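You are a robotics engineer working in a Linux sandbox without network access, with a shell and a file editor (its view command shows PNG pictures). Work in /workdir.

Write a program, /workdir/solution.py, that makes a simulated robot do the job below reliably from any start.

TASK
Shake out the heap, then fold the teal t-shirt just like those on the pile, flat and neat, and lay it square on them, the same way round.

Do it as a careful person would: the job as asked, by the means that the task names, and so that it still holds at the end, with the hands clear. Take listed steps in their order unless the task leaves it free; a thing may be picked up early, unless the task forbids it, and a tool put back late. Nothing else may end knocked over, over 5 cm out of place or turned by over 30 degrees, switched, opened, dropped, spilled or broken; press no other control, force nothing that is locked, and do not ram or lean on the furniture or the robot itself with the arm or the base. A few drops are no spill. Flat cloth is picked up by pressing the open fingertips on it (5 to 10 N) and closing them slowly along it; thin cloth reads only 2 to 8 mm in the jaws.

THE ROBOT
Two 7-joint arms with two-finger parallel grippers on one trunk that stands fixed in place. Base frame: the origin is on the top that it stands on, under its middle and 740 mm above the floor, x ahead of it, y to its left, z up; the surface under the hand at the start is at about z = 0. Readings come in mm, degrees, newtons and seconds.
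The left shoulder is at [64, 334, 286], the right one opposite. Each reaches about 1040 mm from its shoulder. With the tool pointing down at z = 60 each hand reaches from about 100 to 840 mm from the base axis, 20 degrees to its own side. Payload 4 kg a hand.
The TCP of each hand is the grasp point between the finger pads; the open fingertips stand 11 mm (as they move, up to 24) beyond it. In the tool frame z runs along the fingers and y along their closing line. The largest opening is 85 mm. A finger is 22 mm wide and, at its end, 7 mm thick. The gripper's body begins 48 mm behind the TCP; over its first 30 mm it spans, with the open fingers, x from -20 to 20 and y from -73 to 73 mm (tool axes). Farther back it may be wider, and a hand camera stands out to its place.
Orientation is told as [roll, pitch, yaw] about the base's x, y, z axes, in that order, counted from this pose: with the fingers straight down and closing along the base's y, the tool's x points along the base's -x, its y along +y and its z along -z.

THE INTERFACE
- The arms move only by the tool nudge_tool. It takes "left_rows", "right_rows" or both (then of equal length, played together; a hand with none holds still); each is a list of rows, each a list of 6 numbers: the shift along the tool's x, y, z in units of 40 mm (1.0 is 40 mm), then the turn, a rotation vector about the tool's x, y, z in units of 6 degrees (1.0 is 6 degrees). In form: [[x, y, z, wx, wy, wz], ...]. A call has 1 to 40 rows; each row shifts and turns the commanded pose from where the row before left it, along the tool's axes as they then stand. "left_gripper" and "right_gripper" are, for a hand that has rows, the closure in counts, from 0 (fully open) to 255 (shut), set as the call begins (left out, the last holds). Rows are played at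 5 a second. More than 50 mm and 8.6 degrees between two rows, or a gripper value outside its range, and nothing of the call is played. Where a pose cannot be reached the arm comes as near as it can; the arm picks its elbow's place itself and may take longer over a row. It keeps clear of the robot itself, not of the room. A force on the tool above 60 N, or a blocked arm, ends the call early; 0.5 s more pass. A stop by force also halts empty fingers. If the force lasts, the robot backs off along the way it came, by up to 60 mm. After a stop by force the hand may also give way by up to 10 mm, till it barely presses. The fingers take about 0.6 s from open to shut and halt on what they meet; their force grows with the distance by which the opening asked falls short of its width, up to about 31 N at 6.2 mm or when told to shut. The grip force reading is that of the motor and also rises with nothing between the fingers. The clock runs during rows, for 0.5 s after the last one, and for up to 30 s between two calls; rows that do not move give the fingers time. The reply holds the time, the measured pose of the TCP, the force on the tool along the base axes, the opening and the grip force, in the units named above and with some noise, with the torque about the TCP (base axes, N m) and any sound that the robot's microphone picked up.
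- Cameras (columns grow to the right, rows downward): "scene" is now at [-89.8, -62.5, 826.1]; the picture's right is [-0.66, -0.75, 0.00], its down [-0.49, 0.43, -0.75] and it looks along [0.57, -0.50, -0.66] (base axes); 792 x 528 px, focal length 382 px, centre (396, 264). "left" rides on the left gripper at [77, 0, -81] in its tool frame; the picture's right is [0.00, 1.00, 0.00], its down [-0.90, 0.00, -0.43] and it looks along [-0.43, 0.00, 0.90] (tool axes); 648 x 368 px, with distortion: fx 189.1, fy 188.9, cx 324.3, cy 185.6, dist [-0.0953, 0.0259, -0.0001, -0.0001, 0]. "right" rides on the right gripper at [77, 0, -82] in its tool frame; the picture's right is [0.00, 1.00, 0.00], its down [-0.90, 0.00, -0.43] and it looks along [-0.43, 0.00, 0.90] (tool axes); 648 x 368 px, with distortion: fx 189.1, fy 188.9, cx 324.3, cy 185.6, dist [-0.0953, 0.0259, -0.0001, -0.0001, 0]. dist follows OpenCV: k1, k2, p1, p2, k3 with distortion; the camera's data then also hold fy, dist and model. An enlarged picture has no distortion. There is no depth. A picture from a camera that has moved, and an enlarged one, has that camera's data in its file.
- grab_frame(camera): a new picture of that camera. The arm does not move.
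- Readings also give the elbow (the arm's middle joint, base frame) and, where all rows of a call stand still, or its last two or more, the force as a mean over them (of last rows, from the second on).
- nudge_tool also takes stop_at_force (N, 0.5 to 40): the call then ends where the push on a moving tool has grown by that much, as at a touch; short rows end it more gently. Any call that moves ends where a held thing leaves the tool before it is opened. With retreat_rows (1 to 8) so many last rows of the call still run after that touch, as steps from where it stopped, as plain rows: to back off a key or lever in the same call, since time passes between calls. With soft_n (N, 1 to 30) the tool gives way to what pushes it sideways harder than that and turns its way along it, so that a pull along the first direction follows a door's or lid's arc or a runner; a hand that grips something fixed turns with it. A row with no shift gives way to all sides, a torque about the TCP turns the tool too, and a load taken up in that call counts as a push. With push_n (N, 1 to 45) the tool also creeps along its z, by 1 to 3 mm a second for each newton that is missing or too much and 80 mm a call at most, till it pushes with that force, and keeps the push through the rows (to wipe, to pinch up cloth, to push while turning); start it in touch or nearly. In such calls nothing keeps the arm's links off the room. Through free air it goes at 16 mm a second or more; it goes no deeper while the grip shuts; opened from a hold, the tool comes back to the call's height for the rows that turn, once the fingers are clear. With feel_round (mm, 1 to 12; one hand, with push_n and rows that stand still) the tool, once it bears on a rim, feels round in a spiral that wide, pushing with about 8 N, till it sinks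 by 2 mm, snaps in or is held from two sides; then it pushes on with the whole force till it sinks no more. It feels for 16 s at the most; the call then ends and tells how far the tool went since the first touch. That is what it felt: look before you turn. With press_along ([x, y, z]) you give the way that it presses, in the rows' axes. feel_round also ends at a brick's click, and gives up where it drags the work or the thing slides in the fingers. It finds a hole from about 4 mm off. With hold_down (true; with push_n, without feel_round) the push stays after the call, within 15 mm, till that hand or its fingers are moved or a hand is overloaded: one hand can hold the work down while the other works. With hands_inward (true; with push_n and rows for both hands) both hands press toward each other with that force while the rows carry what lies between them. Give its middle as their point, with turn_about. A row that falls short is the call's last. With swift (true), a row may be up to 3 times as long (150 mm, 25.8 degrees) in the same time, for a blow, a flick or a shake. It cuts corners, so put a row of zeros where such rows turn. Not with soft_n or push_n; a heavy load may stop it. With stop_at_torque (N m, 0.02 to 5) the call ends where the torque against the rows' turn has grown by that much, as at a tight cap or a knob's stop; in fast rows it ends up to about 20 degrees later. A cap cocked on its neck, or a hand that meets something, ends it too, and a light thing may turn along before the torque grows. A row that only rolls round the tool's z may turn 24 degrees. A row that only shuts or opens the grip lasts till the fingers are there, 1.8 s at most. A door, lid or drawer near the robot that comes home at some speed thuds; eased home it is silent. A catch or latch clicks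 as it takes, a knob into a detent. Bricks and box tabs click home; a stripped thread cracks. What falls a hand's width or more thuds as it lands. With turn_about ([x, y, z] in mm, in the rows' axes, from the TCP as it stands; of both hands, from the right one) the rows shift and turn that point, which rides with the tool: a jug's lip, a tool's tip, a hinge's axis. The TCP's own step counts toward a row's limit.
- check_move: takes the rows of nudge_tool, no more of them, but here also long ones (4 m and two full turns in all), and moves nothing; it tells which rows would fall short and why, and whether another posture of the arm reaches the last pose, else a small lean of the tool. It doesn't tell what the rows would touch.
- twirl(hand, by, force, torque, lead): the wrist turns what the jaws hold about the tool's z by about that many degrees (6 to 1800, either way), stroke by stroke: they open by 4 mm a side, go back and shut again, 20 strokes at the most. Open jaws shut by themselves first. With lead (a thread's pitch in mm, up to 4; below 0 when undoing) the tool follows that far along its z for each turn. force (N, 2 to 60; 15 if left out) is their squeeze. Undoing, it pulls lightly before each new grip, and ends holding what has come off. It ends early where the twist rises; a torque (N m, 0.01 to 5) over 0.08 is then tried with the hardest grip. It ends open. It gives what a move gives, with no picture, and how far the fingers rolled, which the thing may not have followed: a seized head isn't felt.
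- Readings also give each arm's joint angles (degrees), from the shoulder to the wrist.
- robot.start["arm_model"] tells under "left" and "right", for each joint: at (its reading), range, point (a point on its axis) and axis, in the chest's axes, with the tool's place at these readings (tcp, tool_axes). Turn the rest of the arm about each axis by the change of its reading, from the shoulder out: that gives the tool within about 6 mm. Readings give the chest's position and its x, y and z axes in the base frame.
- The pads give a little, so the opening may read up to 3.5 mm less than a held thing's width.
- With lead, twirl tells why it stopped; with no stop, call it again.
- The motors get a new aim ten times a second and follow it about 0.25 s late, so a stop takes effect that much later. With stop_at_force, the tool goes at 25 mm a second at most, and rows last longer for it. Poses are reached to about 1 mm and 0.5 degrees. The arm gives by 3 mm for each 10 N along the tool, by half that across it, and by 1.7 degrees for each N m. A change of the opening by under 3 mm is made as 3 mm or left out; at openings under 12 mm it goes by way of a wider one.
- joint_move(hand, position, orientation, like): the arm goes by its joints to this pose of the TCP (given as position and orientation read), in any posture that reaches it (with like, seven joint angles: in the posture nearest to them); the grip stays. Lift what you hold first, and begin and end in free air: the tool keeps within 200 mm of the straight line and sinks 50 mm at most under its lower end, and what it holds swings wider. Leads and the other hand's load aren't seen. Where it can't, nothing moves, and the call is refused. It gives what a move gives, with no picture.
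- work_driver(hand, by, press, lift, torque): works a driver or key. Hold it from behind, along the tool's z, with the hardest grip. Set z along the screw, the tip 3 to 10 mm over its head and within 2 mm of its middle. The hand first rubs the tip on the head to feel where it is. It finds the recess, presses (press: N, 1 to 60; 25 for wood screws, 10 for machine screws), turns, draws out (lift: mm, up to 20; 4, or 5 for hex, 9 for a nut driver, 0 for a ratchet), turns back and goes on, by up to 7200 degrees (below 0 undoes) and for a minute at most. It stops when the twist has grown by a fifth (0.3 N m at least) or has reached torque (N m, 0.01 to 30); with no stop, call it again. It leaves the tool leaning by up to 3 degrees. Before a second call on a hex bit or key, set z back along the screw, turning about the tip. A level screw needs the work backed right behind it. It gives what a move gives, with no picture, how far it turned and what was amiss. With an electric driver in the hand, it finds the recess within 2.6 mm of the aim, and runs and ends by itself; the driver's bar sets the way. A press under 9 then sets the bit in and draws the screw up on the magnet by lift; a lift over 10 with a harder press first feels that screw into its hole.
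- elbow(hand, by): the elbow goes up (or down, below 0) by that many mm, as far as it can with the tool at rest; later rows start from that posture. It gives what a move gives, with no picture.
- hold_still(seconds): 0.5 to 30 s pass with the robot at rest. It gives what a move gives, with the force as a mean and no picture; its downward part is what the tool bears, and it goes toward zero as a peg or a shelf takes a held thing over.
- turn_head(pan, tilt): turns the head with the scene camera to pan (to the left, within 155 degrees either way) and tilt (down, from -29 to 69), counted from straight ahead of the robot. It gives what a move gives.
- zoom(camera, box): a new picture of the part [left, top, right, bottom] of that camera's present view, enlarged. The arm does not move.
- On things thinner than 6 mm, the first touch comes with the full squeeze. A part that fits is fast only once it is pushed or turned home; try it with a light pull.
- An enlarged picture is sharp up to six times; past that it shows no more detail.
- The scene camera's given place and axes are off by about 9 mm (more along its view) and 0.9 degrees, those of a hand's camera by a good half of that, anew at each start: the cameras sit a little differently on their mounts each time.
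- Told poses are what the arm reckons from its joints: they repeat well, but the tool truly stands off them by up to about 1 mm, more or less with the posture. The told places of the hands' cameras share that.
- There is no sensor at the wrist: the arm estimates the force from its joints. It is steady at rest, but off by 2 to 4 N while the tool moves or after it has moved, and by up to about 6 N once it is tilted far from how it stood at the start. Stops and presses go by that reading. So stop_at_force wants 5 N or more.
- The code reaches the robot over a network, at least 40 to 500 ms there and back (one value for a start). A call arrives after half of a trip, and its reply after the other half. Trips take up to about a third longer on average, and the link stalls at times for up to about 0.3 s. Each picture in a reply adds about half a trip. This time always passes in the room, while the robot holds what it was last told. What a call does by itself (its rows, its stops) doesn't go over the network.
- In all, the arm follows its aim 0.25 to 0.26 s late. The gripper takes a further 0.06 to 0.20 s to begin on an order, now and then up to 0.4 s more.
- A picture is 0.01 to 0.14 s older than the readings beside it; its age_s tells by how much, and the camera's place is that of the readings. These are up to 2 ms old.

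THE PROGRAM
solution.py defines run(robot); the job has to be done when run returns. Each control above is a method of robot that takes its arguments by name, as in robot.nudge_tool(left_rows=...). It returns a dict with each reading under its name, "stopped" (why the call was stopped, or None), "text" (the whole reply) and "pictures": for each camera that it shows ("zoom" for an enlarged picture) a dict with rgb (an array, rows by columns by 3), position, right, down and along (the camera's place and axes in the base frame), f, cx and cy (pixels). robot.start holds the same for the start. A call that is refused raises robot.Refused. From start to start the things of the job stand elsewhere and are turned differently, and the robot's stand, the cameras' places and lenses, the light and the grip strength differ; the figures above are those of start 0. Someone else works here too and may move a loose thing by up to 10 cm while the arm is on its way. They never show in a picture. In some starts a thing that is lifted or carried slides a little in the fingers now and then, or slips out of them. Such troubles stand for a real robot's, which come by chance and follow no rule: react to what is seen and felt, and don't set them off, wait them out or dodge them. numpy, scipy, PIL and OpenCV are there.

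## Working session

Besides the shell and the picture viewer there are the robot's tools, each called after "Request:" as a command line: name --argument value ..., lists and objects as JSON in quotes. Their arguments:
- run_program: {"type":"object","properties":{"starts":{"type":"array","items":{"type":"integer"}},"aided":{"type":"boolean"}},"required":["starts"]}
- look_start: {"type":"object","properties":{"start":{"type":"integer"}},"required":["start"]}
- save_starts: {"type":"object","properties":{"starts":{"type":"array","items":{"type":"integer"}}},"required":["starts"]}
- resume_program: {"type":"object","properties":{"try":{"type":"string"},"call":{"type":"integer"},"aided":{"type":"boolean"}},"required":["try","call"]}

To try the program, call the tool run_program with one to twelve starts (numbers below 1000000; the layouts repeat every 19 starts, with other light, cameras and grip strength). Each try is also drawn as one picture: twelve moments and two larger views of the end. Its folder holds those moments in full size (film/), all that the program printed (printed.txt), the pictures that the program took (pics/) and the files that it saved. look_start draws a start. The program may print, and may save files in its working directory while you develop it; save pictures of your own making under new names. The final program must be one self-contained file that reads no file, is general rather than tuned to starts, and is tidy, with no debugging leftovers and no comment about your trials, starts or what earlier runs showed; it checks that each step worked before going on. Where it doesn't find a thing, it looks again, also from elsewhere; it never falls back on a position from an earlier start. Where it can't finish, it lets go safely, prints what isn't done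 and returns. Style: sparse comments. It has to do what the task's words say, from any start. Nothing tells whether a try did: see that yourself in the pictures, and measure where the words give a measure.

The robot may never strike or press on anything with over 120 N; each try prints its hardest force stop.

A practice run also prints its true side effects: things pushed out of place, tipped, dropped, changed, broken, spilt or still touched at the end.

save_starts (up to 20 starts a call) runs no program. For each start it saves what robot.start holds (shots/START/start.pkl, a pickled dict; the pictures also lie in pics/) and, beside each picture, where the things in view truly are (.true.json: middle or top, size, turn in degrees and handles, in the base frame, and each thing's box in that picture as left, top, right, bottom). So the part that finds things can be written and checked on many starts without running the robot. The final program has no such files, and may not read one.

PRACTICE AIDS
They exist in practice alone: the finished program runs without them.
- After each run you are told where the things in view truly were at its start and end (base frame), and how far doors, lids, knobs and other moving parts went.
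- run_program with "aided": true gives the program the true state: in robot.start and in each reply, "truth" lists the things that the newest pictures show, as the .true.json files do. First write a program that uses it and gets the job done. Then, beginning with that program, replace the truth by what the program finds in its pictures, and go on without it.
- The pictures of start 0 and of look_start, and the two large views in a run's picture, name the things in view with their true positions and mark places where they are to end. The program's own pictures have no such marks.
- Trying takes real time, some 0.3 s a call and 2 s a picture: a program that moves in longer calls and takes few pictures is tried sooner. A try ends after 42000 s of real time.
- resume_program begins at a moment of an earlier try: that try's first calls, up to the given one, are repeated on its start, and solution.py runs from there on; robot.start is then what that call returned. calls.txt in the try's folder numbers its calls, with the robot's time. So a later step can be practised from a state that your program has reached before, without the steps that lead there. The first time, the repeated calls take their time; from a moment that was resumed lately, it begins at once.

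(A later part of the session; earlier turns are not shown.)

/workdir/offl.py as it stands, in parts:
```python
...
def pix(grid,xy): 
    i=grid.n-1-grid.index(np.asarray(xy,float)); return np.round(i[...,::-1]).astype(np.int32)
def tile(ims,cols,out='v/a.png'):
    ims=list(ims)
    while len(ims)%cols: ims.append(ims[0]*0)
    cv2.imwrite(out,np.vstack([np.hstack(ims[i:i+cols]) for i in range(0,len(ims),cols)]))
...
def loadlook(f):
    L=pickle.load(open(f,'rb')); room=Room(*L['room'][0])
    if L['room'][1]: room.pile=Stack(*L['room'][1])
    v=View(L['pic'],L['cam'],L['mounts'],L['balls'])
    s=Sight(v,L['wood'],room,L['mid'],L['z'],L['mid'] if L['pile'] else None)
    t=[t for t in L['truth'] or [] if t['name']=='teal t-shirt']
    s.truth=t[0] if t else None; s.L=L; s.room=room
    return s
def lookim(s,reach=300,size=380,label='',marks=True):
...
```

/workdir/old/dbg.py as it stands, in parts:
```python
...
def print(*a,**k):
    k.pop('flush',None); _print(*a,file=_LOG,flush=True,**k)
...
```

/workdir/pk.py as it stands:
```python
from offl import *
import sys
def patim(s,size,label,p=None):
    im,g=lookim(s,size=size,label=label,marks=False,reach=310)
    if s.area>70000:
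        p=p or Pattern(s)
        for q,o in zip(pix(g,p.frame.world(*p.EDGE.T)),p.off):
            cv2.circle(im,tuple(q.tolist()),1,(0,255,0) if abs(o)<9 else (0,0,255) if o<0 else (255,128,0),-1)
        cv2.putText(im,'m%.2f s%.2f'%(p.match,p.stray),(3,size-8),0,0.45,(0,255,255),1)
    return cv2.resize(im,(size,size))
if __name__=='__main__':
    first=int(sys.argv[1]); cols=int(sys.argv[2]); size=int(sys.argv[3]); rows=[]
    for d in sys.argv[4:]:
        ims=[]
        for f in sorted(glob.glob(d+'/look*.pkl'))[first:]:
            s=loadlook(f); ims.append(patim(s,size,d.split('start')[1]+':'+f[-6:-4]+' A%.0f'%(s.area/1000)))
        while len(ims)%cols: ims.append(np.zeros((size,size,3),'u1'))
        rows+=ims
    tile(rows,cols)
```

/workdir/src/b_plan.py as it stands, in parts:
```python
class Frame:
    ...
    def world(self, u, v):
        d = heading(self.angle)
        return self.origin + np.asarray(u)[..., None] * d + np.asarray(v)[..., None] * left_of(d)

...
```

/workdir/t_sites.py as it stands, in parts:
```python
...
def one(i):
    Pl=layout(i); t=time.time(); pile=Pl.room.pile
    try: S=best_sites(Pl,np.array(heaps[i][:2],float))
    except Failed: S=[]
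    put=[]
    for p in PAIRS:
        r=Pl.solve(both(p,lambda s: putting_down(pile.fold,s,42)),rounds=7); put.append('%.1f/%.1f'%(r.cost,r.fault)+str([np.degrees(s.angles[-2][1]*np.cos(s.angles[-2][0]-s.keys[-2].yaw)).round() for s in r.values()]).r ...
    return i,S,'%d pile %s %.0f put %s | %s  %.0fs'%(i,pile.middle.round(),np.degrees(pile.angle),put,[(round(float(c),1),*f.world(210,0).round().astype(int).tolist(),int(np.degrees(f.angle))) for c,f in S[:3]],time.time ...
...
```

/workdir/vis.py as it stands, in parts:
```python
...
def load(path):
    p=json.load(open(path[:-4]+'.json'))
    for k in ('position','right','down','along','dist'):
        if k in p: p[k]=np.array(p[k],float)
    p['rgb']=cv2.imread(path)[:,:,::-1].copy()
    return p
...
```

Request:
run_program --starts '[0,1,2,3,4,5,7,10,12,14,15,18]' --aided true

```text
start 0: the program ran to its end; ended at 479 s after 195 calls; force stops 0; side effects: none; picture: runs/030_start0/film.png
truly, at the start (base frame, mm): teal t-shirt middle [622.0, -431.0, 32.0], its own corners (two of the hem, then the upper outer ends) [[693.0, -396.0, 1.0], [629.0, -431.0, 1.0], [540.0, -356.0, 1.0], [701.0, -481.0, 1.0]], the middle of its top edge [535.0, -439.0, 5.0], 20% lying open; folded teal t-shirt middle [420.0, 12.0, 31.0], turned 159.0 degrees; folded teal t-shirt middle [419.0, 2.0, 10.0], turned 157.0 degrees
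truly, at the end (base frame, mm): teal t-shirt middle [585.0, -332.0, 10.0], its own corners (two of the hem, then the upper outer ends) [[615.0, -98.0, 9.0], [518.0, -235.0, 4.0], [685.0, -480.0, 31.0], [393.0, -323.0, 9.0]], the middle of its top edge [583.0, -495.0, 2.0], 55% lying open; folded teal t-shirt middle [415.0, 39.0, 31.0], turned 161.0 degrees; folded teal t-shirt middle [419.0, 4.0, 10.0], turned 157.0 degrees
ERR 
  File "solution.py", line 1673, in run
    try: f(robot)
         ~^^^^^^^
  File "solution.py", line 1706, in run
    shape=job.spread()
  File "solution.py", line 1538, in spread
    raise Failed("the shirt could not be spread out flat")
<run_path>.Failed: the shirt could not be spread out flat

start 1: the program ran to its end; ended at 357 s after 143 calls; force stops 0; side effects: none; picture: runs/030_start1/film.png
truly, at the start (base frame, mm): teal t-shirt middle [365.0, -442.0, 32.0], its own corners (two of the hem, then the upper outer ends) [[415.0, -381.0, 1.0], [371.0, -439.0, 1.0], [259.0, -408.0, 1.0], [457.0, -455.0, 1.0]], the middle of its top edge [289.0, -486.0, 5.0], 20% lying open; folded teal t-shirt middle [207.0, -36.0, 31.0], turned 134.0 degrees; folded teal t-shirt middle [201.0, -44.0, 10.0], turned 131.0 degrees
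truly, at the end (base frame, mm): teal t-shirt middle [224.0, -13.0, 55.0], its own corners (two of the hem, then the upper outer ends) [[235.0, -99.0, 62.0], [129.0, -16.0, 47.0], [216.0, -76.0, 66.0], [169.0, -4.0, 52.0]], the middle of its top edge [139.0, -101.0, 43.0], 31% lying open; folded teal t-shirt middle [207.0, -36.0, 31.0], turned 134.0 degrees; folded teal t-shirt middle [201.0, -44.0, 10.0], turned 131.0 degrees

start 2: the program ran to its end; ended at 503 s after 189 calls; force stops 0; side effects: none; picture: runs/030_start2/film.png
truly, at the start (base frame, mm): teal t-shirt middle [146.0, -190.0, 32.0], its own corners (two of the hem, then the upper outer ends) [[225.0, -204.0, 1.0], [152.0, -194.0, 1.0], [124.0, -82.0, 1.0], [181.0, -278.0, 1.0]], the middle of its top edge [71.0, -146.0, 5.0], 20% lying open
truly, at the end (base frame, mm): teal t-shirt middle [337.0, -65.0, 4.0], its own corners (two of the hem, then the upper outer ends) [[162.0, -171.0, 25.0], [278.0, 81.0, 16.0], [481.0, 146.0, 9.0], [395.0, -310.0, 9.0]], the middle of its top edge [522.0, -104.0, 2.0], 87% lying open
ERR 
  File "solution.py", line 1673, in run
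    try: f(robot)
         ~^^^^^^^
  File "solution.py", line 1706, in run
    shape=job.spread()
  File "solution.py", line 1538, in spread
    raise Failed("the shirt could not be spread out flat")
<run_path>.Failed: the shirt could not be spread out flat

start 3: the program ran to its end; ended at 324 s after 137 calls; force stops 0; side effects: none; picture: runs/030_start3/film.png
truly, at the start (base frame, mm): teal t-shirt middle [219.0, -258.0, 32.0], its own corners (two of the hem, then the upper outer ends) [[291.0, -223.0, 1.0], [226.0, -258.0, 1.0], [137.0, -183.0, 1.0], [298.0, -308.0, 1.0]], the middle of its top edge [132.0, -266.0, 5.0], 20% lying open
truly, at the end (base frame, mm): teal t-shirt middle [369.0, 311.0, 55.0], its own corners (two of the hem, then the upper outer ends) [[331.0, 226.0, 51.0], [267.0, 311.0, 47.0], [329.0, 264.0, 63.0], [316.0, 313.0, 48.0]], the middle of its top edge [268.0, 245.0, 45.0], 29% lying open; folded teal t-shirt middle [345.0, 291.0, 31.0], turned 123.0 degrees; folded teal t-shirt middle [340.0, 286.0, 10.0], turned 121.0 degrees

start 4: the program ran to its end; ended at 389 s after 170 calls; force stops 0; side effects: none; picture: runs/030_start4/film.png
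truly, at the start (base frame, mm): teal t-shirt middle [133.0, -587.0, 32.0], its own corners (two of the hem, then the upper outer ends) [[211.0, -570.0, 1.0], [140.0, -588.0, 1.0], [72.0, -494.0, 1.0], [197.0, -655.0, 1.0]], the middle of its top edge [47.0, -574.0, 5.0], 21% lying open; folded teal t-shirt middle [392.0, -25.0, 31.0], turned 59.0 degrees; folded teal t-shirt middle [384.0, -28.0, 10.0], turned 56.0 degrees
truly, at the end (base frame, mm): teal t-shirt middle [419.0, -45.0, 55.0], its own corners (two of the hem, then the upper outer ends) [[319.0, -76.0, 61.0], [380.0, 43.0, 49.0], [373.0, -36.0, 62.0], [421.0, -9.0, 50.0]], the middle of its top edge [313.0, 24.0, 43.0], 30% lying open; folded teal t-shirt middle [392.0, -25.0, 31.0], turned 59.0 degrees; folded teal t-shirt middle [384.0, -28.0, 10.0], turned 56.0 degrees

start 5: the program ran to its end; ended at 550 s after 205 calls; force stops 0; side effects: none; picture: runs/030_start5/film.png
truly, at the start (base frame, mm): teal t-shirt middle [196.0, -38.0, 32.0], its own corners (two of the hem, then the upper outer ends) [[188.0, 41.0, 1.0], [198.0, -31.0, 1.0], [96.0, -88.0, 1.0], [271.0, 18.0, 1.0]], the middle of its top edge [173.0, -122.0, 5.0], 21% lying open
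truly, at the end (base frame, mm): teal t-shirt middle [-498.0, -86.0, 5.0], its own corners (two of the hem, then the upper outer ends) [[-278.0, 78.0, 2.0], [-312.0, -224.0, 2.0], [-595.0, -285.0, 24.0], [-586.0, 143.0, 17.0]], the middle of its top edge [-679.0, -94.0, 2.0], 88% lying open
ERR 
  File "solution.py", line 1673, in run
    try: f(robot)
         ~^^^^^^^
  File "solution.py", line 1706, in run
    shape=job.spread()
  File "solution.py", line 1538, in spread
    raise Failed("the shirt could not be spread out flat")
<run_path>.Failed: the shirt could not be spread out flat

start 7: the program ran to its end; ended at 569 s after 202 calls; force stops 0; side effects: none; picture: runs/030_start7/film.png
truly, at the start (base frame, mm): teal t-shirt middle [531.0, -341.0, 32.0], its own corners (two of the hem, then the upper outer ends) [[598.0, -298.0, 1.0], [538.0, -340.0, 1.0], [441.0, -276.0, 1.0], [615.0, -382.0, 1.0]], the middle of its top edge [446.0, -359.0, 5.0], 21% lying open; folded teal t-shirt middle [364.0, 169.0, 31.0], turned 126.0 degrees; folded teal t-shirt middle [355.0, 164.0, 10.0], turned 123.0 degrees
truly, at the end (base frame, mm): teal t-shirt middle [386.0, -209.0, 6.0], its own corners (two of the hem, then the upper outer ends) [[634.0, -258.0, 9.0], [507.0, 2.0, 2.0], [184.0, -39.0, 9.0], [405.0, -427.0, 28.0]], the middle of its top edge [365.0, -209.0, 6.0], 72% lying open
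ERR 
  File "solution.py", line 1673, in run
    try: f(robot)
         ~^^^^^^^
  File "solution.py", line 1706, in run
    shape=job.spread()
  File "solution.py", line 1538, in spread
    raise Failed("the shirt could not be spread out flat")
<run_path>.Failed: the shirt could not be spread out flat

start 10: the program ran to its end; ended at 374 s after 165 calls; force stops 0; side effects: none; picture: runs/030_start10/film.png
truly, at the start (base frame, mm): teal t-shirt middle [485.0, -241.0, 32.0], its own corners (two of the hem, then the upper outer ends) [[545.0, -188.0, 1.0], [492.0, -239.0, 1.0], [387.0, -190.0, 1.0], [574.0, -269.0, 1.0]], the middle of its top edge [403.0, -271.0, 5.0], 20% lying open
truly, at the end (base frame, mm): teal t-shirt middle [208.0, 247.0, 51.0], its own corners (two of the hem, then the upper outer ends) [[220.0, 144.0, 46.0], [84.0, 244.0, 13.0], [163.0, 169.0, 43.0], [161.0, 235.0, 46.0]], the middle of its top edge [156.0, 142.0, 43.0], 30% lying open; folded teal t-shirt middle [213.0, 218.0, 31.0], turned 151.0 degrees; folded teal t-shirt middle [215.0, 203.0, 10.0], turned 148.0 degrees

start 12: the program ran to its end; ended at 395 s after 142 calls; force stops 0; side effects: none; picture: runs/030_start12/film.png
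truly, at the start (base frame, mm): teal t-shirt middle [199.0, -473.0, 32.0], its own corners (two of the hem, then the upper outer ends) [[277.0, -489.0, 1.0], [205.0, -477.0, 1.0], [181.0, -364.0, 1.0], [231.0, -561.0, 1.0]], the middle of its top edge [125.0, -427.0, 5.0], 20% lying open; folded teal t-shirt middle [371.0, -113.0, 31.0], turned 68.0 degrees; folded teal t-shirt middle [362.0, -117.0, 10.0], turned 65.0 degrees
truly, at the end (base frame, mm): teal t-shirt middle [312.0, 229.0, 8.0], its own corners (two of the hem, then the upper outer ends) [[317.0, 452.0, 13.0], [353.0, 443.0, 16.0], [281.0, 132.0, 18.0], [338.0, 125.0, 22.0]], the middle of its top edge [295.0, 35.0, 2.0], 49% lying open
ERR obot)
         ~^^^^^^^
  File "solution.py", line 1708, in run
    packet=job.fold_hem(strip)
  File "solution.py", line 1687, in g
    r=f(self,*a,**k)
  File "solution.py", line 1589, in fold_hem
    raise Spoilt("the hem did not fold up neatly")
<run_path>.Spoilt: the hem did not fold up neatly

start 14: the program ran to its end; ended at 746 s after 279 calls; force stops 0; side effects: none; picture: runs/030_start14/film.png
truly, at the start (base frame, mm): teal t-shirt middle [359.0, -60.0, 32.0], its own corners (two of the hem, then the upper outer ends) [[349.0, 19.0, 1.0], [361.0, -53.0, 1.0], [261.0, -113.0, 1.0], [432.0, -1.0, 1.0]], the middle of its top edge [338.0, -144.0, 5.0], 21% lying open
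truly, at the end (base frame, mm): teal t-shirt middle [-160.0, 228.0, 52.0], its own corners (two of the hem, then the upper outer ends) [[-62.0, 166.0, 2.0], [-264.0, 148.0, 45.0], [-122.0, 207.0, 59.0], [-158.0, 153.0, 46.0]], the middle of its top edge [-156.0, 104.0, 43.0], 31% lying open; folded teal t-shirt middle [-181.0, 188.0, 31.0], turned -172.0 degrees; folded teal t-shirt middle [-170.0, 177.0, 10.0], turned -174.0 degrees

start 15: the program ran to its end; ended at 409 s after 167 calls; force stops 0; side effects: none; picture: runs/030_start15/film.png
truly, at the start (base frame, mm): teal t-shirt middle [245.0, -266.0, 32.0], its own corners (two of the hem, then the upper outer ends) [[325.0, -273.0, 1.0], [252.0, -269.0, 1.0], [214.0, -160.0, 1.0], [287.0, -350.0, 1.0]], the middle of its top edge [167.0, -228.0, 5.0], 21% lying open
truly, at the end (base frame, mm): teal t-shirt middle [406.0, 284.0, 55.0], its own corners (two of the hem, then the upper outer ends) [[316.0, 277.0, 47.0], [324.0, 328.0, 48.0], [362.0, 269.0, 67.0], [372.0, 344.0, 56.0]], the middle of its top edge [290.0, 317.0, 43.0], 26% lying open; folded teal t-shirt middle [377.0, 285.0, 31.0], turned 79.0 degrees; folded teal t-shirt middle [367.0, 287.0, 10.0], turned 76.0 degrees

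start 18: the program ran to its end; ended at 396 s after 174 calls; force stops 0; side effects: none; picture: runs/030_start18/film.png
truly, at the start (base frame, mm): teal t-shirt middle [267.0, -311.0, 32.0], its own corners (two of the hem, then the upper outer ends) [[339.0, -278.0, 1.0], [274.0, -311.0, 1.0], [187.0, -233.0, 1.0], [344.0, -364.0, 1.0]], the middle of its top edge [180.0, -316.0, 5.0], 21% lying open; folded teal t-shirt middle [362.0, 158.0, 31.0], turned 89.0 degrees; folded teal t-shirt middle [352.0, 157.0, 10.0], turned 86.0 degrees
truly, at the end (base frame, mm): teal t-shirt middle [385.0, 159.0, 55.0], its own corners (two of the hem, then the upper outer ends) [[312.0, 88.0, 48.0], [312.0, 210.0, 55.0], [331.0, 126.0, 53.0], [343.0, 204.0, 59.0]], the middle of its top edge [269.0, 162.0, 43.0], 29% lying open
```

```bash
cd /workdir; cat > en.py <<'EOF'
from offl import *
import sys
S=int(sys.argv[1]); ims=[]
for d in sys.argv[2:]:
    if not os.path.exists(d+'/snap_end.png'): continue
    fs=sorted(glob.glob(d+'/look*.pkl')); row=[]
    for f,r in zip((fs[-4],fs[-3],fs[-1]),(240,170,170)):
        s=loadlook(f); im,g=lookim(s,reach=r,size=S,label=d.split('start')[1]+':'+f[-6:-4],marks=False)
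        if f==fs[-1]:
            p=s.room.pile; cv2.polylines(im,[pix(g,p.world(np.array([0,0,-229,-229]),np.array([1,-1,-1,1])*94.5))],True,(0,255,255),1)
        row.append(cv2.resize(im,(S,S)))
    ims+=row+[cv2.resize(cv2.imread(d+'/snap_end.png'),(S,S),interpolation=cv2.INTER_AREA)]
tile(ims,8 if S<=240 else 4)
EOF
python3 en.py 240 runs/030_start{1,3,4,10,14,15,18}; for i in 1 3 4 10 12 14 15 18; do echo == $i; grep -E " P | side |strip|packet| end " runs/030_start$i/log.txt | cut -c1-150 | sed 's/np.float64//g'; done
```

```text
== 1
    0 P {'inset': 8, 'drag': 70, 'hem': 80, 'jaws': 44, 'attempts': 11, 'slip': 25}
 1311 side 1 line [80.  94.5] got [77.6 86.4]
 1583 side -1 line [81.2 98.5] got [92.6 89.5]
 1583 strip 432.7303282797317 173.666448935679 2.9506883756641176 4.88342355143584 sides [(84.62425202158607), (79.93475142051159)
 1729 packet 222.8932316397964 175.0969940033572 3.390972788744932 3.0104724579565243
 1982 end 236.28677443800603 189.8456528738418 4.474449861165242 7.279711678950022 [-13.1  -5.9] 1.2750176875228858
== 3
    0 P {'inset': 8, 'drag': 130, 'hem': 80, 'jaws': 44, 'attempts': 11, 'slip': 25}
 1025 side 1 line [80.  94.5] got [76.9 87.1]
 1212 side -1 line [81.5 98.2] got [74.2 86.4]
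 1212 strip 429.84232825516506 164.83964574459793 4.325714176906071 6.047974074328039 sides [(73.3884886774541), (73.3029086544326
 1376 packet 221.03754406153035 171.47923905854447 3.0200969709745475 2.4182712552942576
 1673 end 239.1449078313987 186.47563615448087 5.391830481807162 9.452393895590134 [-10.   -5.2] -2.4865378738834227
== 4
    0 P {'inset': 8, 'drag': 70, 'hem': 88, 'jaws': 44, 'attempts': 11, 'slip': 25}
 1452 side 1 line [88.  94.5] got [84.7 84.9]
 1618 side -1 line [89.7 99.3] got [93.3 90. ]
 1618 strip 432.3781229566705 176.47041637392113 3.375599514519658 9.216484222768372 sides [(87.6452814430456), (82.31565812089858
 1781 packet 223.54557547853832 175.55201287467133 3.7298321011433555 4.952727075430857
 2017 end 239.32624949578343 183.22763207039333 4.69202597119035 6.598340551402828 [-13.8  -0.7] -0.7277667959140656
== 10
    0 P {'inset': 8, 'drag': 130, 'hem': 80, 'jaws': 44, 'attempts': 11, 'slip': 25}
 1436 side 1 line [80.  94.5] got [76.6 82.9]
 1557 side -1 line [ 81.7 100.3] got [74.1 84.7]
 1557 strip 426.8062295033284 162.16107082250224 4.051514391318401 5.251882079018287 sides [(71.64365127653156), (71.7486900272480
 1696 packet 222.6633829679375 162.7831732268869 4.364863788305833 5.694969089325355
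 1966 end 235.53816384381645 198.056433618595 5.3217329624452345 5.783912161686388 [ -8.  -15.4] -2.8507198464029466
== 12
    0 P {'inset': 8, 'drag': 130, 'hem': 88, 'jaws': 44, 'attempts': 11, 'slip': 25}
 1576 side 1 line [88.  94.5] got [87.7 88.8]
 1716 side -1 line [88.1 97.4] got [81.6 79.9]
 1716 strip 430.7730102163391 168.050393868066 2.4525201169144224 4.25907636236056 sides [(79.70045396297665), (82.47584772275195)
    packet=job.fold_hem(strip)
== 14
    0 P {'inset': 8, 'drag': 70, 'hem': 80, 'jaws': 44, 'attempts': 11, 'slip': 25}
 2575 side 1 line [80.  94.5] got [93.6 85.4]
 2685 side -1 line [73.2 99.1] got [78.7 88.5]
 2685 strip 424.87442239857114 172.66812880916564 3.183568455425671 5.316243331788257 sides [(87.39939302406756), (86.617182106790
 2787 packet 224.63570239510577 177.13136383045492 5.966773930917068 11.198706371053277
 3018 end 235.19715638926496 198.85751992075782 5.571784567863586 9.48715553613782 [-14.6  14.5] 0.29697468266863447
== 15
    0 P {'inset': 8, 'drag': 130, 'hem': 80, 'jaws': 44, 'attempts': 11, 'slip': 25}
 1273 side 1 line [80.  94.5] got [75.1 78.4]
 1401 side -1 line [ 82.4 102.6] got [74.4 88.5]
 1401 strip 431.7560650653985 159.43631293857013 3.4818883681356767 6.999196030748294 sides [(72.90994367026671), (73.827824892545
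 1581 packet 218.61453462794574 164.28874894888312 2.815109858999497 2.514419646816947
 1953 end 232.14975973556994 171.5791648927676 2.999442687302523 3.3576157259388424 [-10.4  -5.7] 0.19379755745369645
== 18
    0 P {'inset': 8, 'drag': 70, 'hem': 88, 'jaws': 44, 'attempts': 11, 'slip': 25}
 1329 side 1 line [88.  94.5] got [82.2 80.2]
 1449 side -1 line [ 90.9 101.6] got [95.1 92.7]
 1449 strip 423.21273485743353 174.27986083271588 3.342854848666718 11.352038253970875 sides [(89.25299124277456), (87.02070845807
 1629 packet 219.26105676509414 174.05347697835748 3.4598807046894327 4.86246473929873
 1909 end 232.44659277142088 187.74375477690518 4.661658471626305 9.485624523103155 [-9.7 -0.6] 0.1498758054441054
```

View /workdir/v/a.png

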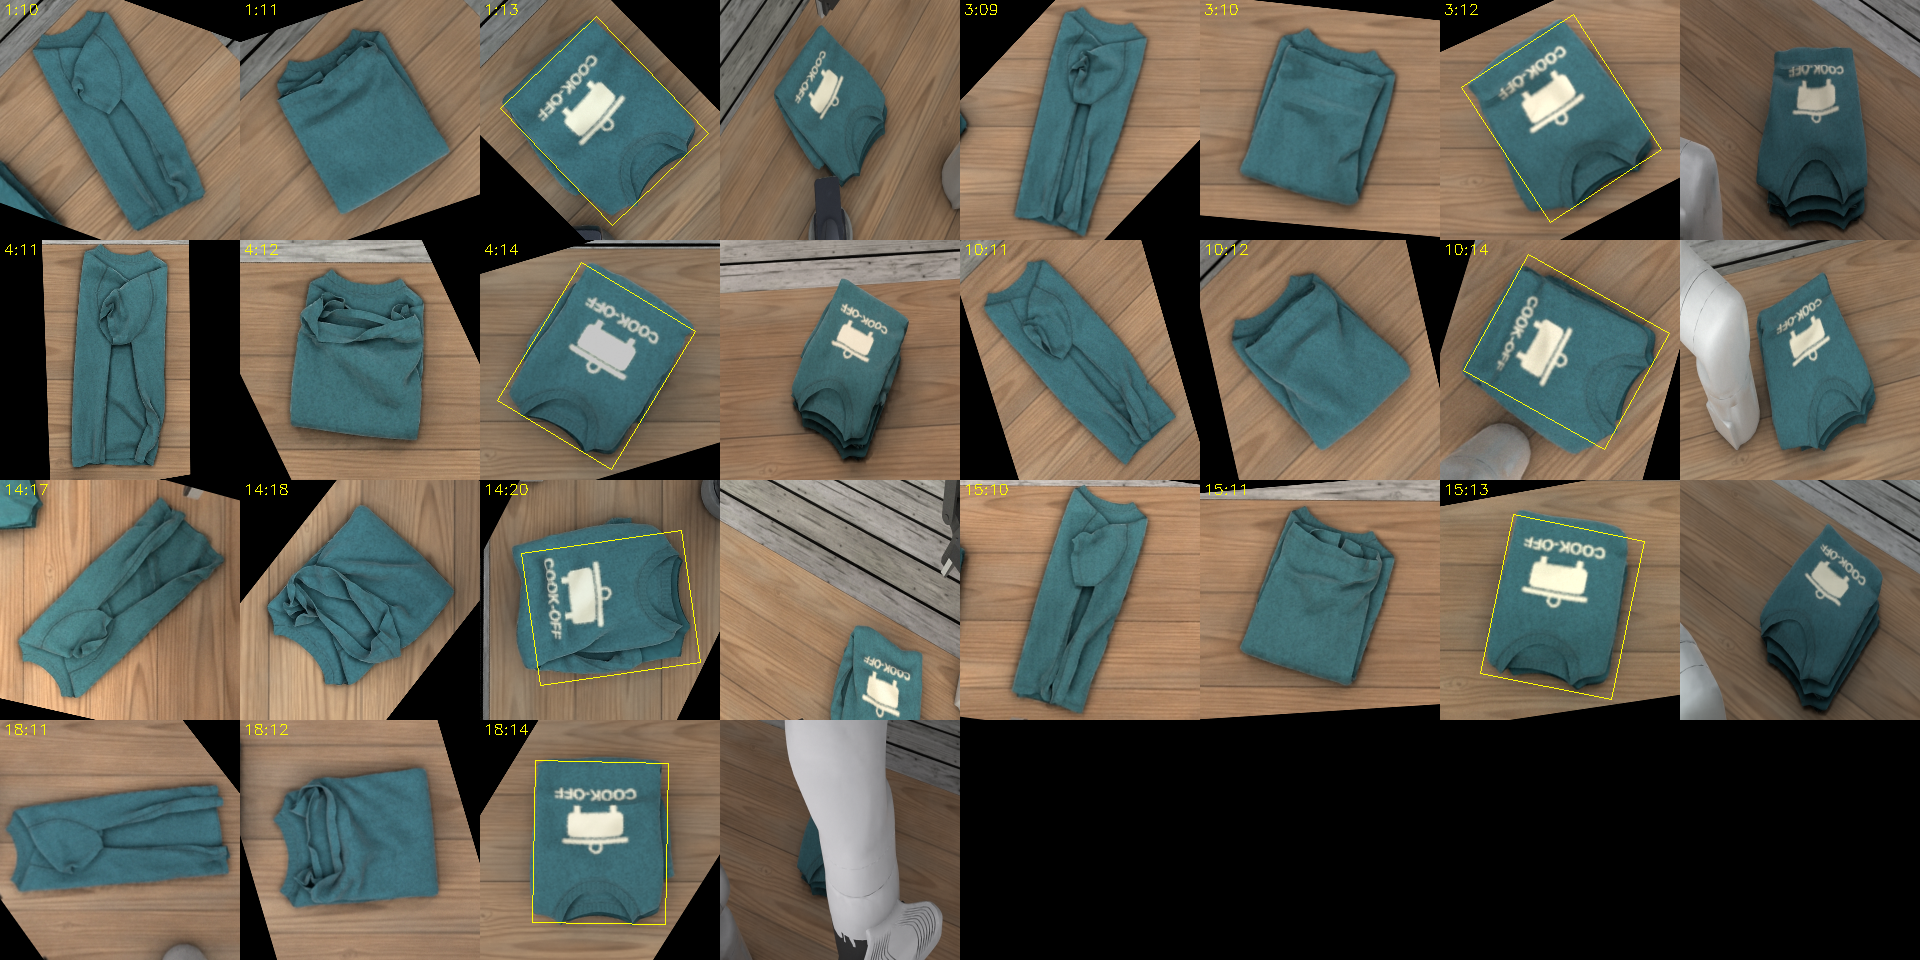

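```bash
cd /workdir && python3 pk.py 4 8 235 runs/030_start{0,2,5,7}; for i in 0 2 5 7; do echo == $i; grep -E "> hang|> trail|> stretch|False|stopped|short|LEANT|refused|solve_on" runs/030_start$i/log.txt | sed 's/np.float64//g;s/array//g' | cut -c1-130 | awk '{printf "%s | ", $0} END {print ""}' | sed 's/  */ /g' | cut -c1-1500; done
```

```text
== 0
 111 > trail | 307 > stretch | 432 > solve_on | 523 > hang [[ 16. 137.] | 638 > solve_on | 638 > solve_on | 638 > solve_on | 672 short 65 [('left', ([ 5., -463., 405.])), ('right', ([ 5., -459., 405.]))] [('left', [339.7, -586.6, 438.6], [72.9, | 757 done False call 68 t 156 | 764 pattern match 0.71 flaw 48 collar 6 sides 48 31 up False [ 489. -287.] 200.0 | 764 > hang [[ 12. -125.] | [ 327. -202.]] False | 769 < hang False 5s | 769 > hang [[ 12. -125.] | 907 > solve_on | 1018 > hang [[ 20. -110.] | 1208 pattern match 0.60 flaw 31 collar 5 sides 31 31 up False [ 572. -296.] 225.0 | 1208 > hang [[ 32. 117.] | [325. 209.]] False | 1212 < hang False 4s | 1212 > hang [[ 32. 117.] | [ 49. -136.]] False | 1438 pattern match 0.36 flaw 105 collar 31 sides 85 105 up False [ 480. -310.] 200.0 | 1438 > stretch | 1567 > solve_on | 1663 pattern match 0.42 flaw 213 collar 14 sides 213 96 up False [ 636. -261.] 230.0 | 1663 > trail | 1809 > stretch | 1947 > hang [[ 21. 128.] | 2085 pattern match 0.63 flaw 82 collar 21 sides 82 44 up False [ 540. -304.] 24.0 | 2085 > hang [[ 21. -126.] | [ 370. -150.]] False | 2089 < hang False 3s | 2089 > hang [[ 21. -126.] | 2092 < hang False 3s | 2092 > stretch | 
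== 2
 103 > trail | 328 > stretch | 535 > hang [[ 25. 144.] | 833 pattern match 0.67 flaw 58 collar 7 sides 58 26 up False [317. -65.] 352.0 | 833 > hang [[ 38. -129.] | [ 323. -212.]] False | 1063 pattern match 0.80 flaw 55 collar 8 sides 41 19 up False [332. -60.] 347.0 | 1063 > hang [[ 25. -128.] | [ 316. -221.]] False | 1323 pattern match 0.86 flaw 53 collar 7 sides 53 16 up False [332. -57.] 348.0 | 1323 > hang [[ 15. -131.] | [ 319. -215.]] False | 1532 pattern match 0.92 flaw 28 collar 5 sides 26 28 up False [325. -61.] 347.0 | 1532 > hang [[ 48. 135.] | [312. 235.]] False | 1721 pattern match 0.92 flaw 48 collar 4 sides 12 48 up False [344. -46.] 354.0 | 1721 > hang [[ 15. 130.] | [318. 230.]] False | 1931 pattern match 0.84 flaw 37 collar 5 sides 12 37 up False [334. -37.] 352.0 | 1931 > hang [[ 16. 132.] | [320. 227.]] False | 2101 pattern match 0.79 flaw 39 collar 5 sides 28 39 up False [322. -29.] 348.0 | 2101 > hang [[ 54. -137.] | [ 315. -225.]] False | 2237 pattern match 0.73 flaw 72 collar 4 sides 72 35 up False [331. -54.] 349.0 | 2237 > hang [[ 51. -139.] | [ 314. -226.]] False | 
== 5
 131 travel right False off 178 [ -9. 18. -44. 90. 13. 77. 143.] [152. 22. -9. 55. 10. 98. -35.] | 162 > trail | 439 > stretch | 439 < stretch False 0s | 439 > trail | 674 > stretch | 951 > trail | 1028 > solve_on | 1127 > stretch | 1394 pattern match 0.68 flaw 173 collar 7 sides 173 11 up False [-527. -55.] 34.0 | 1394 > hang [[ 5. -135.] | [ 320. -227.]] False | 1564 > solve_on | 1650 pattern match 0.87 flaw 20 collar 6 sides 20 13 up False [-393. -95.] 62.0 | 1650 > hang [[ 20. 123.] | [308. 233.]] False | 1828 pattern match 0.89 flaw 29 collar 6 sides 17 29 up False [-453. -105.] 154.0 | 1828 > hang [[ 12. 137.] | [328. 227.]] False | 1984 pattern match 0.85 flaw 34 collar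 4 sides 13 34 up False [-435. -115.] 149.0 | 1984 > hang [[ 5. 140.] | [327. 221.]] False | 2100 > solve_on | 2156 pattern match 0.81 flaw 42 collar 4 sides 10 42 up False [-407. -48.] 174.0 | 2156 > hang [[ 58. -124.] | [ 313. -230.]] False | 2235 > solve_on | 2301 pattern match 0.64 flaw 99 collar 6 sides 99 48 up False [-404. -39.] 175.0 | 2301 > stretch | 
== 7
 119 > trail | 361 > stretch | 564 pattern match 0.66 flaw 178 collar 4 sides 178 9 up False [ 318. -166.] 64.0 | 564 > hang [[ 14. -143.] | [ 312. -225.]] False | 586 travel left False off 67 [ 60. 26. -4. 50. 9. 95. -48.] [ 59. 68. -13. 28. -2. 68. -115.] | 824 pattern match 0.75 flaw 59 collar 5 sides 59 17 up False [ 507. -139.] 19.0 | 824 > hang [[ 19. -129.] | [ 313. -219.]] False | 1119 pattern match 0.88 flaw 58 collar 3 sides 58 13 up False [ 401. -247.] 23.0 | 1119 > hang [[ 19. -131.] | [ 319. -219.]] False | 1397 pattern match 0.74 flaw 49 collar 6 sides 49 25 up False [ 449. -172.] 355.0 | 1397 > hang [[ 15. -117.] | [ 324. -212.]] False | 1654 pattern match 0.69 flaw 64 collar 5 sides 64 27 up False [ 411. -249.] 19.0 | 1654 > hang [[ 12. -126.] | [ 334. -209.]] False | 1666 < hang False 11s | 1666 > hang [[ 12. -126.] | 1867 > hang [[ 32. -101.] | 1972 > solve_on | 2033 pattern match 0.64 flaw 53 collar 5 sides 25 53 up False [ 444. -198.] 65.0 | 2033 > hang [[ 33. 126.] | [321. 211.]] False | 2127 > solve_on | 2206 pattern match 0.79 flaw 37 collar 6 sides 30 37 up False [ 481. -199.] 193.0 | 2206 > hang [[ 40. -107.] | [ 314. -216.]] False | 2373 pattern match 0.77 flaw 80 collar 4 sides 80 52 up False [ 401. -243.] 25.0 | 2373 > stretch | Traceback (most recent call last):
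  File "/workdir/pk.py", line 16, in <module>
    s=loadlook(f); ims.append(patim(s,size,d.split('start')[1]+':'+f[-6:-4]+' A%.0f'%(s.area/1000)))
                              ~~~~~^^^^^^^^^^^^^^^^^^^^^^^^^^^^^^^^^^^^^^^^^^^^^^^^^^^^^^^^^^^^^^^^
  File "/workdir/pk.py", line 9, in patim
    cv2.putText(im,'m%.2f s%.2f'%(p.match,p.stray),(3,size-8),0,0.45,(0,255,255),1)
                                          ^^^^^^^
AttributeError: 'Pattern' object has no attribute 'stray'
```

View /workdir/v/a.png

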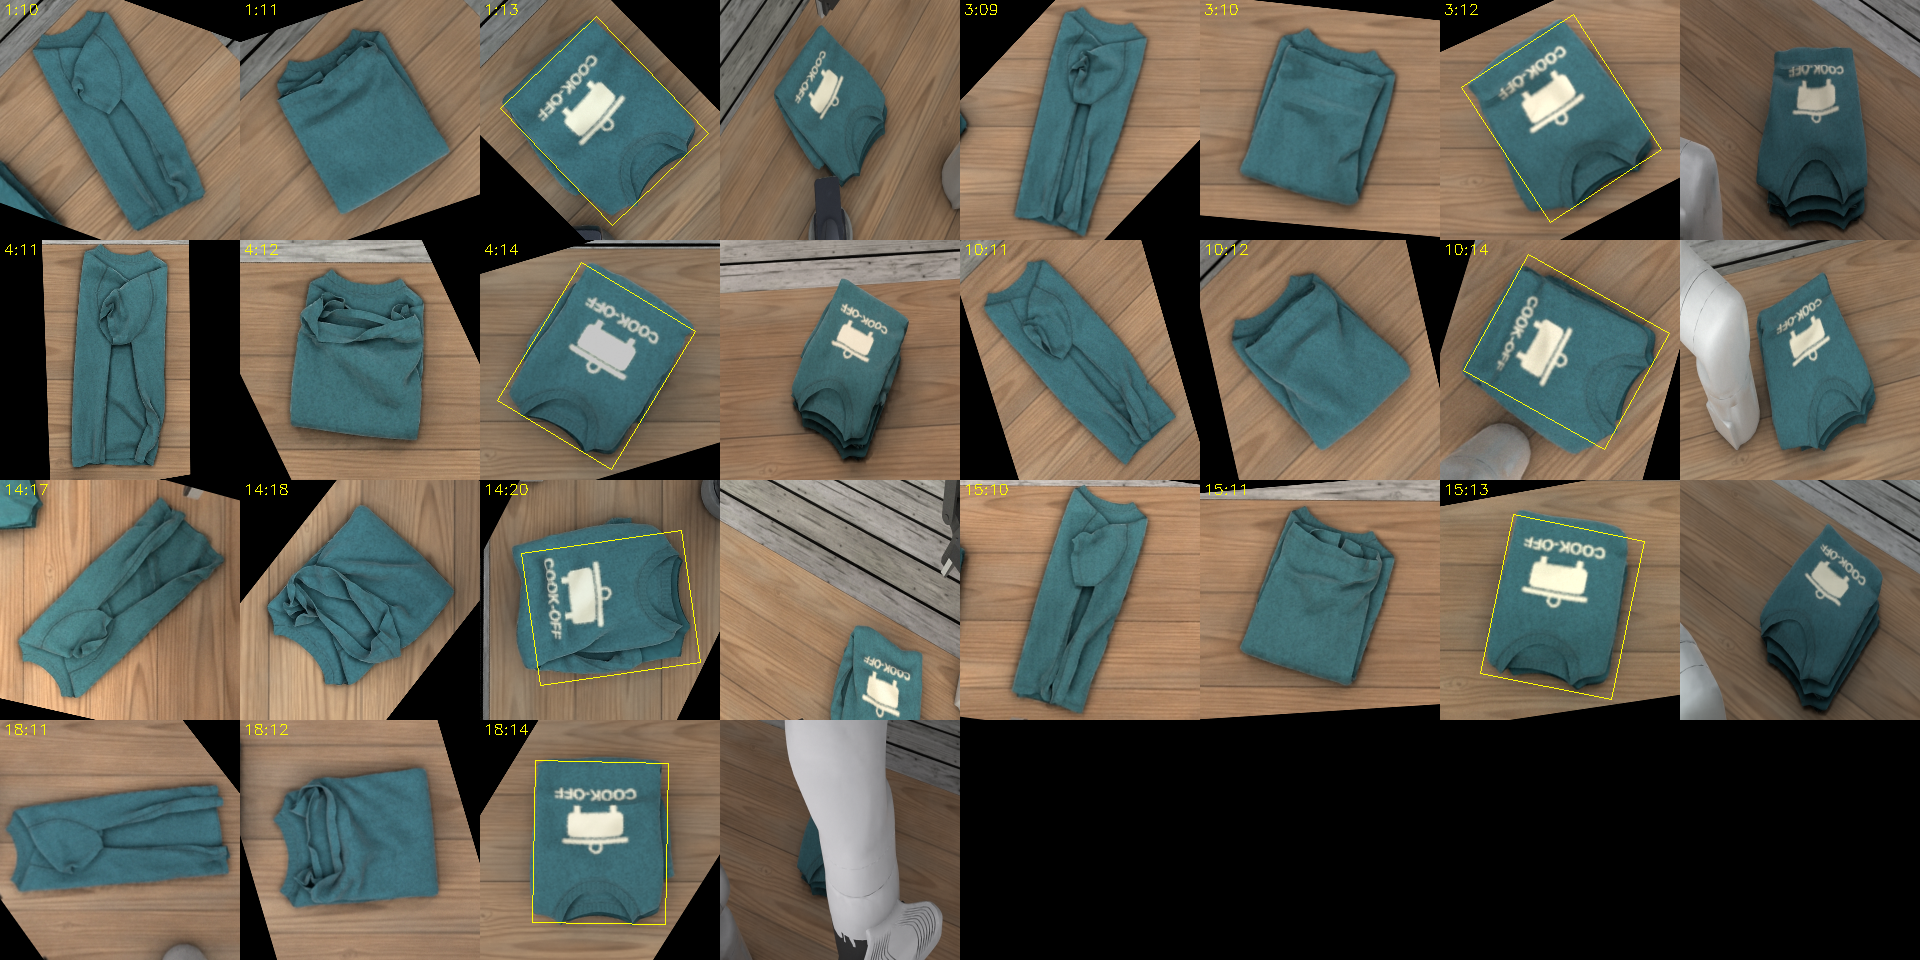

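```bash
cd /workdir && sed -i "s/'m%.2f s%.2f'%(p.match,p.stray)/'m%.2f f%.0f'%(p.match,p.flaw())/" pk.py && rm -f v/a.png && python3 pk.py 5 10 195 runs/030_start{0,2,5,7,14} && echo ok
```

```text
ok
```

View /workdir/v/a.png

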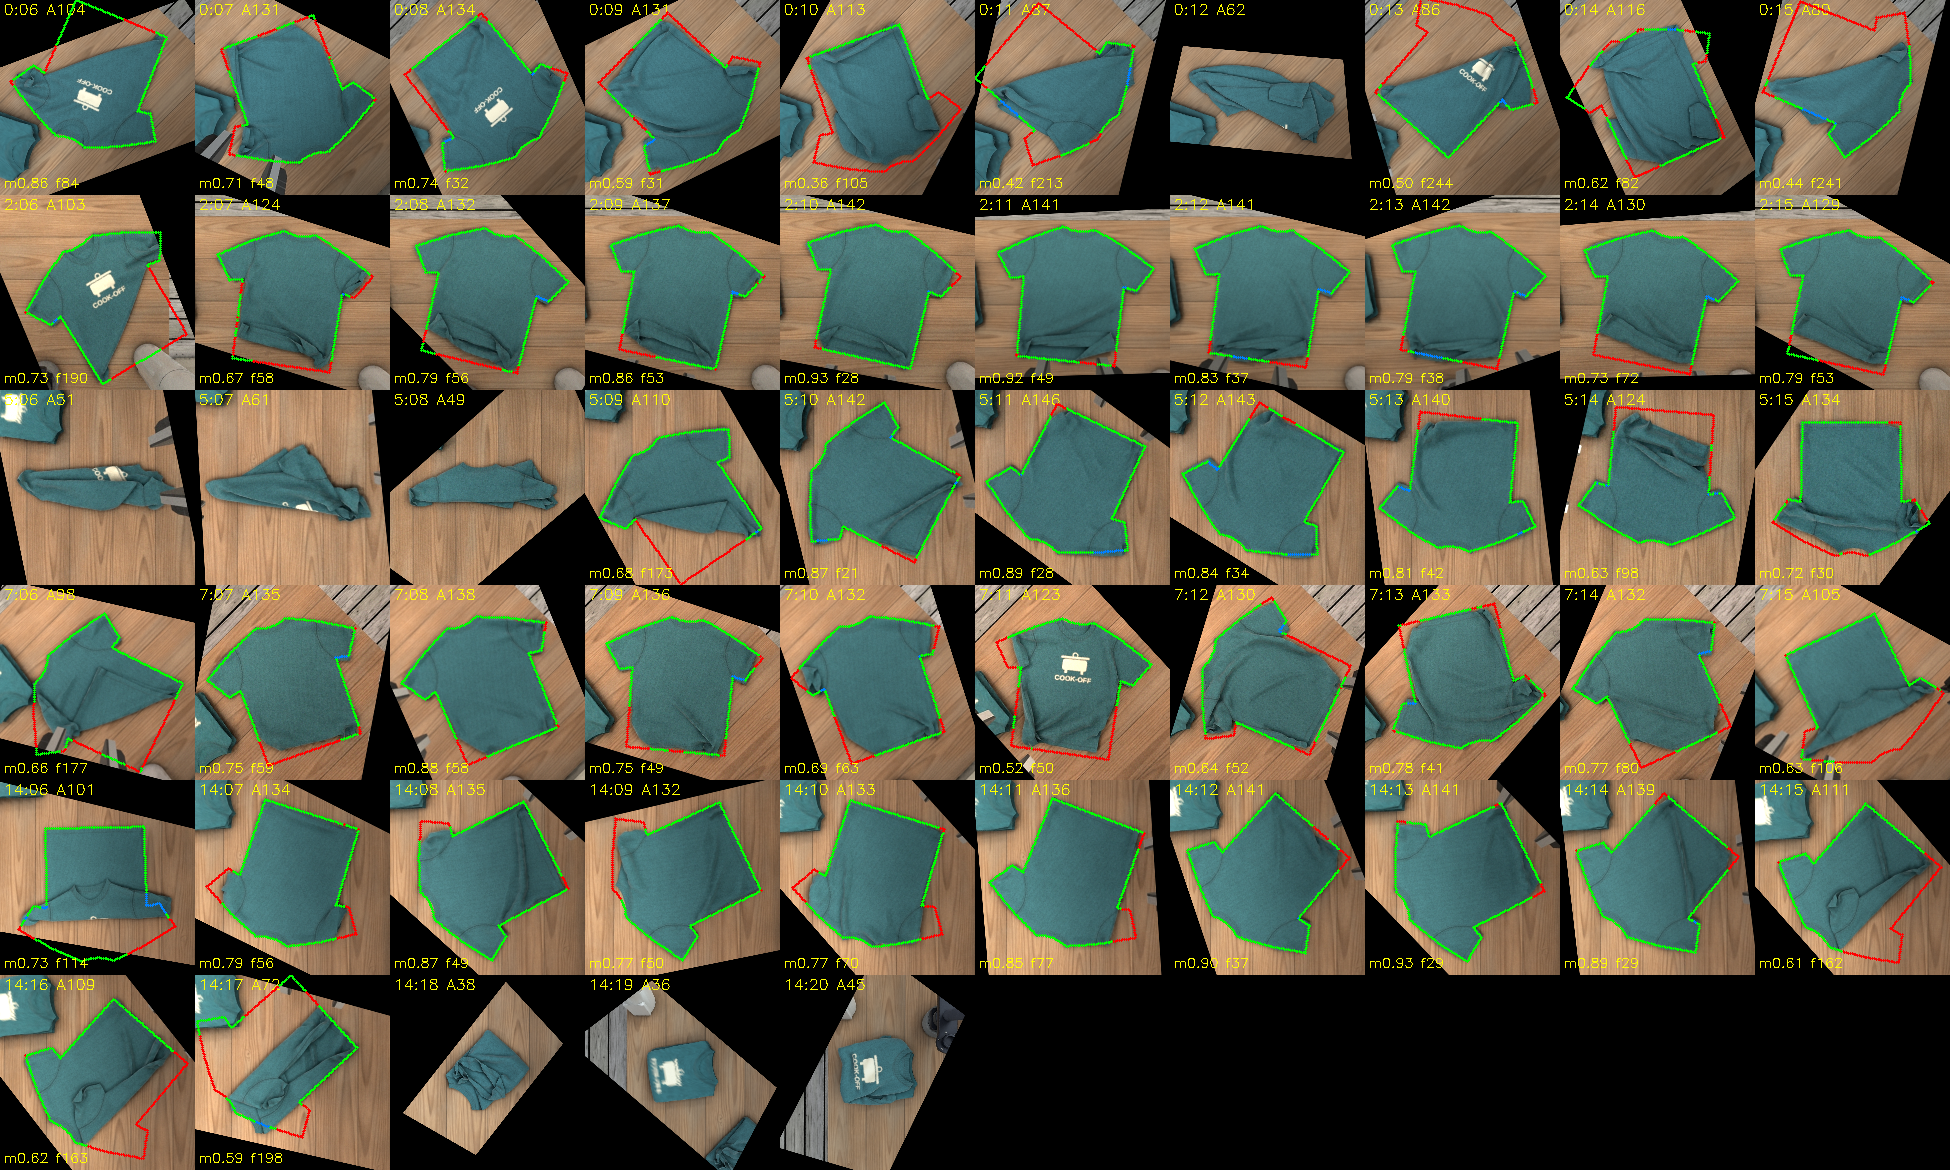

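```bash
cd /workdir && sed 's/np.float64//g;s/array//g' runs/030_start0/log.txt | sed -n '19,36p' | cut -c1-520; sed -n '63,67p' runs/030_start0/calls.txt | cut -c1-250; sed 's/np.float64//g;s/array//g' runs/030_start12/log.txt | grep -E "sites|pile|pattern|strip|perform" | cut -c1-220; grep -c solve_on runs/030_*/log.txt | tr '\n' ' '; grep -h "LEANT\|stopped" runs/030_*/log.txt | cut -c1-200; python3 - <<'EOF'
import pickle,glob,numpy as np
for f in sorted(glob.glob('/workdir/runs/030_start0/look*.pkl')):
    L=pickle.load(open(f,'rb'))
    print(f[-6:-4],[tuple(np.round(t.get('centre',t.get('middle',[0,0]))[:2]).astype(int).tolist()) for t in L['truth'] or [] if 'folded' in t['name']],end='; ')
EOF
```

```text
  499   jaws 30 [3.7, 2.4] > [30.3, 30.3] Fz [5.0, 1.4] [1.9, 0.6]
  509  done True call 52 t 114
  523 look 6 call 56 right mid [ 565.8 -295.1] area 103788 ink 4896 blind 0.01 eye [ 538. -324.  580.] top 35.0 open 0.7
  523  pattern match 0.86 flaw 84 collar 7 sides 10 72 up True [ 621. -293.] 158.0
  523 > hang [[ 16. 137.]
 [320. 225.]] True
  527  perform at call 56 t 122 cost 2.3 l [ 434. -459.   -1.]>[ 328. -131.    8.] a[-24.  28.   9.] r [ 748. -493.   -1.]>[ 647. -121.    8.] a[16. 26. -3.]
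  569   jaws 0 [40.8, 40.8] > [2.0, 3.7] Fz [6.2, 5.2] [5.9, 5.9]
  638 > solve_on
  638 > solve_on
  638 > solve_on
  672   short 65 [('left', ([   5., -463.,  405.])), ('right', ([   5., -459.,  405.]))] [('left', [339.7, -586.6, 438.6], [72.9, 66.0, 11.3, 2.6, -12.8, 46.5, -31.4], [1.5, -3.1, 0.5], 'free 63'), ('right', [653.3, -583.6, 436.7], [-32.5, 18.9, -16.8, 74.6, 15.9, 47.3, 21.0], [2.4, -4.9, 3.1], 'free 10')] gap 20
  747   jaws 30 [1.7, 3.7] > [29.6, 30.3] Fz [0.4, 3.2] [0.0, 3.2]
  757  done False call 68 t 156
  764 look 7 call 74 right mid [ 479.8 -291.6] area 130876 ink 0 blind 0.18 eye [ 560. -300.  559.] top 28.0 open 0.88
  764  pattern match 0.71 flaw 48 collar 6 sides 48 31 up False [ 489. -287.] 200.0
  764 > hang [[  12. -125.]
 [ 327. -202.]] False
63 141.2 s nudge_tool
64 146.2 s nudge_tool
65 149.3 s nudge_tool
66 153.5 s nudge_tool
67 155.0 s nudge_tool
  126 pile [ 371.6 -114.7] 157.9 213 174
  126 sites [((5.5), ([294., 223.]), (38.0)), ((6.1), ([342., 286.]), (-11.0)), ((7.3), ([354., 303.]), (179.0)), ((8.3), ([324., 193.]), (167.0)), ((8.3), ([321., 248.]), (-93.0))]
  127  perform at call 30 t 72 cost 0.3 l [ 180. -365.    0.]>[185.  20.  15.] a[189.  -7.   5.]
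  331  perform at call 42 t 108 cost 0.1 r [177.  26.   0.]>[124.  79.  15.] a[180.   2.   0.] l [455. 382.   0.]>[193. 526.  15.] a[ 1. -1.  2.]
  545  pattern match 0.70 flaw 118 collar 118 sides 87 89 up False [229. 305.] 176.0
  548  perform at call 59 t 153 cost 0.5 r [407. 152.  -1.]>[469. 431.   8.] a[-0. -6. -1.] l [431. 429.  -1.]>[189. 446.   8.] a[179.   7.   2.]
  769  pattern match 0.79 flaw 45 collar 7 sides 26 45 up False [318. 256.] 270.0
  770  perform at call 76 t 196 cost 0.5 r [523. 133.  -1.]>[505. 461.   8.] a[176.  -2.   2.] l [451. 449.  -1.]>[178. 454.   8.] a[174.   0.   1.]
 1095  pattern match 0.86 flaw 42 collar 6 sides 42 15 up False [354. 302.] 351.0
 1100  perform at call 93 t 251 cost 0.7 l [136. 188.  -1.]>[183. 453.   8.] a[ -0. -24.  -9.] r [422.  74.  -1.]>[101. 153.   8.] a[184.  -2.   1.]
 1395  pattern match 0.97 flaw 20 collar 5 sides 9 20 up False [312. 235.] 265.0
 1395  perform at call 112 t 312 cost 0.0 l [468. 414.   0.]>[386. 420.  10.] a[-1.  1.  0.] r [529. 109.   0.]>[288. 128.  10.] a[181.   0.  -1.]
 1576  perform at call 126 t 360 cost 0.2 l [199. 446.   0.]>[279. 440.  20.] a[180. -23.  -6.] r [104. 150.   0.]>[318. 134.  20.] a[181.   5.   0.]
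 1716 strip 430.7730102163391 168.050393868066 2.4525201169144224 4.25907636236056 sides [(79.70045396297665), (82.47584772275195)] end 355.54602043267823
    packet=job.fold_hem(strip)
runs/030_start0/log.txt:6 runs/030_start1/log.txt:0 runs/030_start10/log.txt:0 runs/030_start12/log.txt:0 runs/030_start14/log.txt:4 runs/030_start15/log.txt:0 runs/030_start18/log.txt:0 runs/030_start2/log.txt:0 runs/030_start3/log.txt:0 runs/030_start4/log.txt:0 runs/030_start5/log.txt:4 runs/030_start7/log.txt:2 01 [(420, 12), (419, 2)]; 02 [(420, 12), (419, 2)]; 03 []; 04 []; 05 []; 06 [(420, 12), (419, 2)]; 07 [(415, 39), (419, 4)]; 08 [(415, 39), (419, 4)]; 09 [(415, 39), (419, 4)]; 10 [(415, 39), (419, 4)]; 11 [(415, 39), (419, 4)]; 12 [(415, 39), (419, 4)]; 13 [(415, 39), (419, 4)]; 14 [(415, 39), (419, 4)]; 15 [(415, 39), (419, 4)]; 
```

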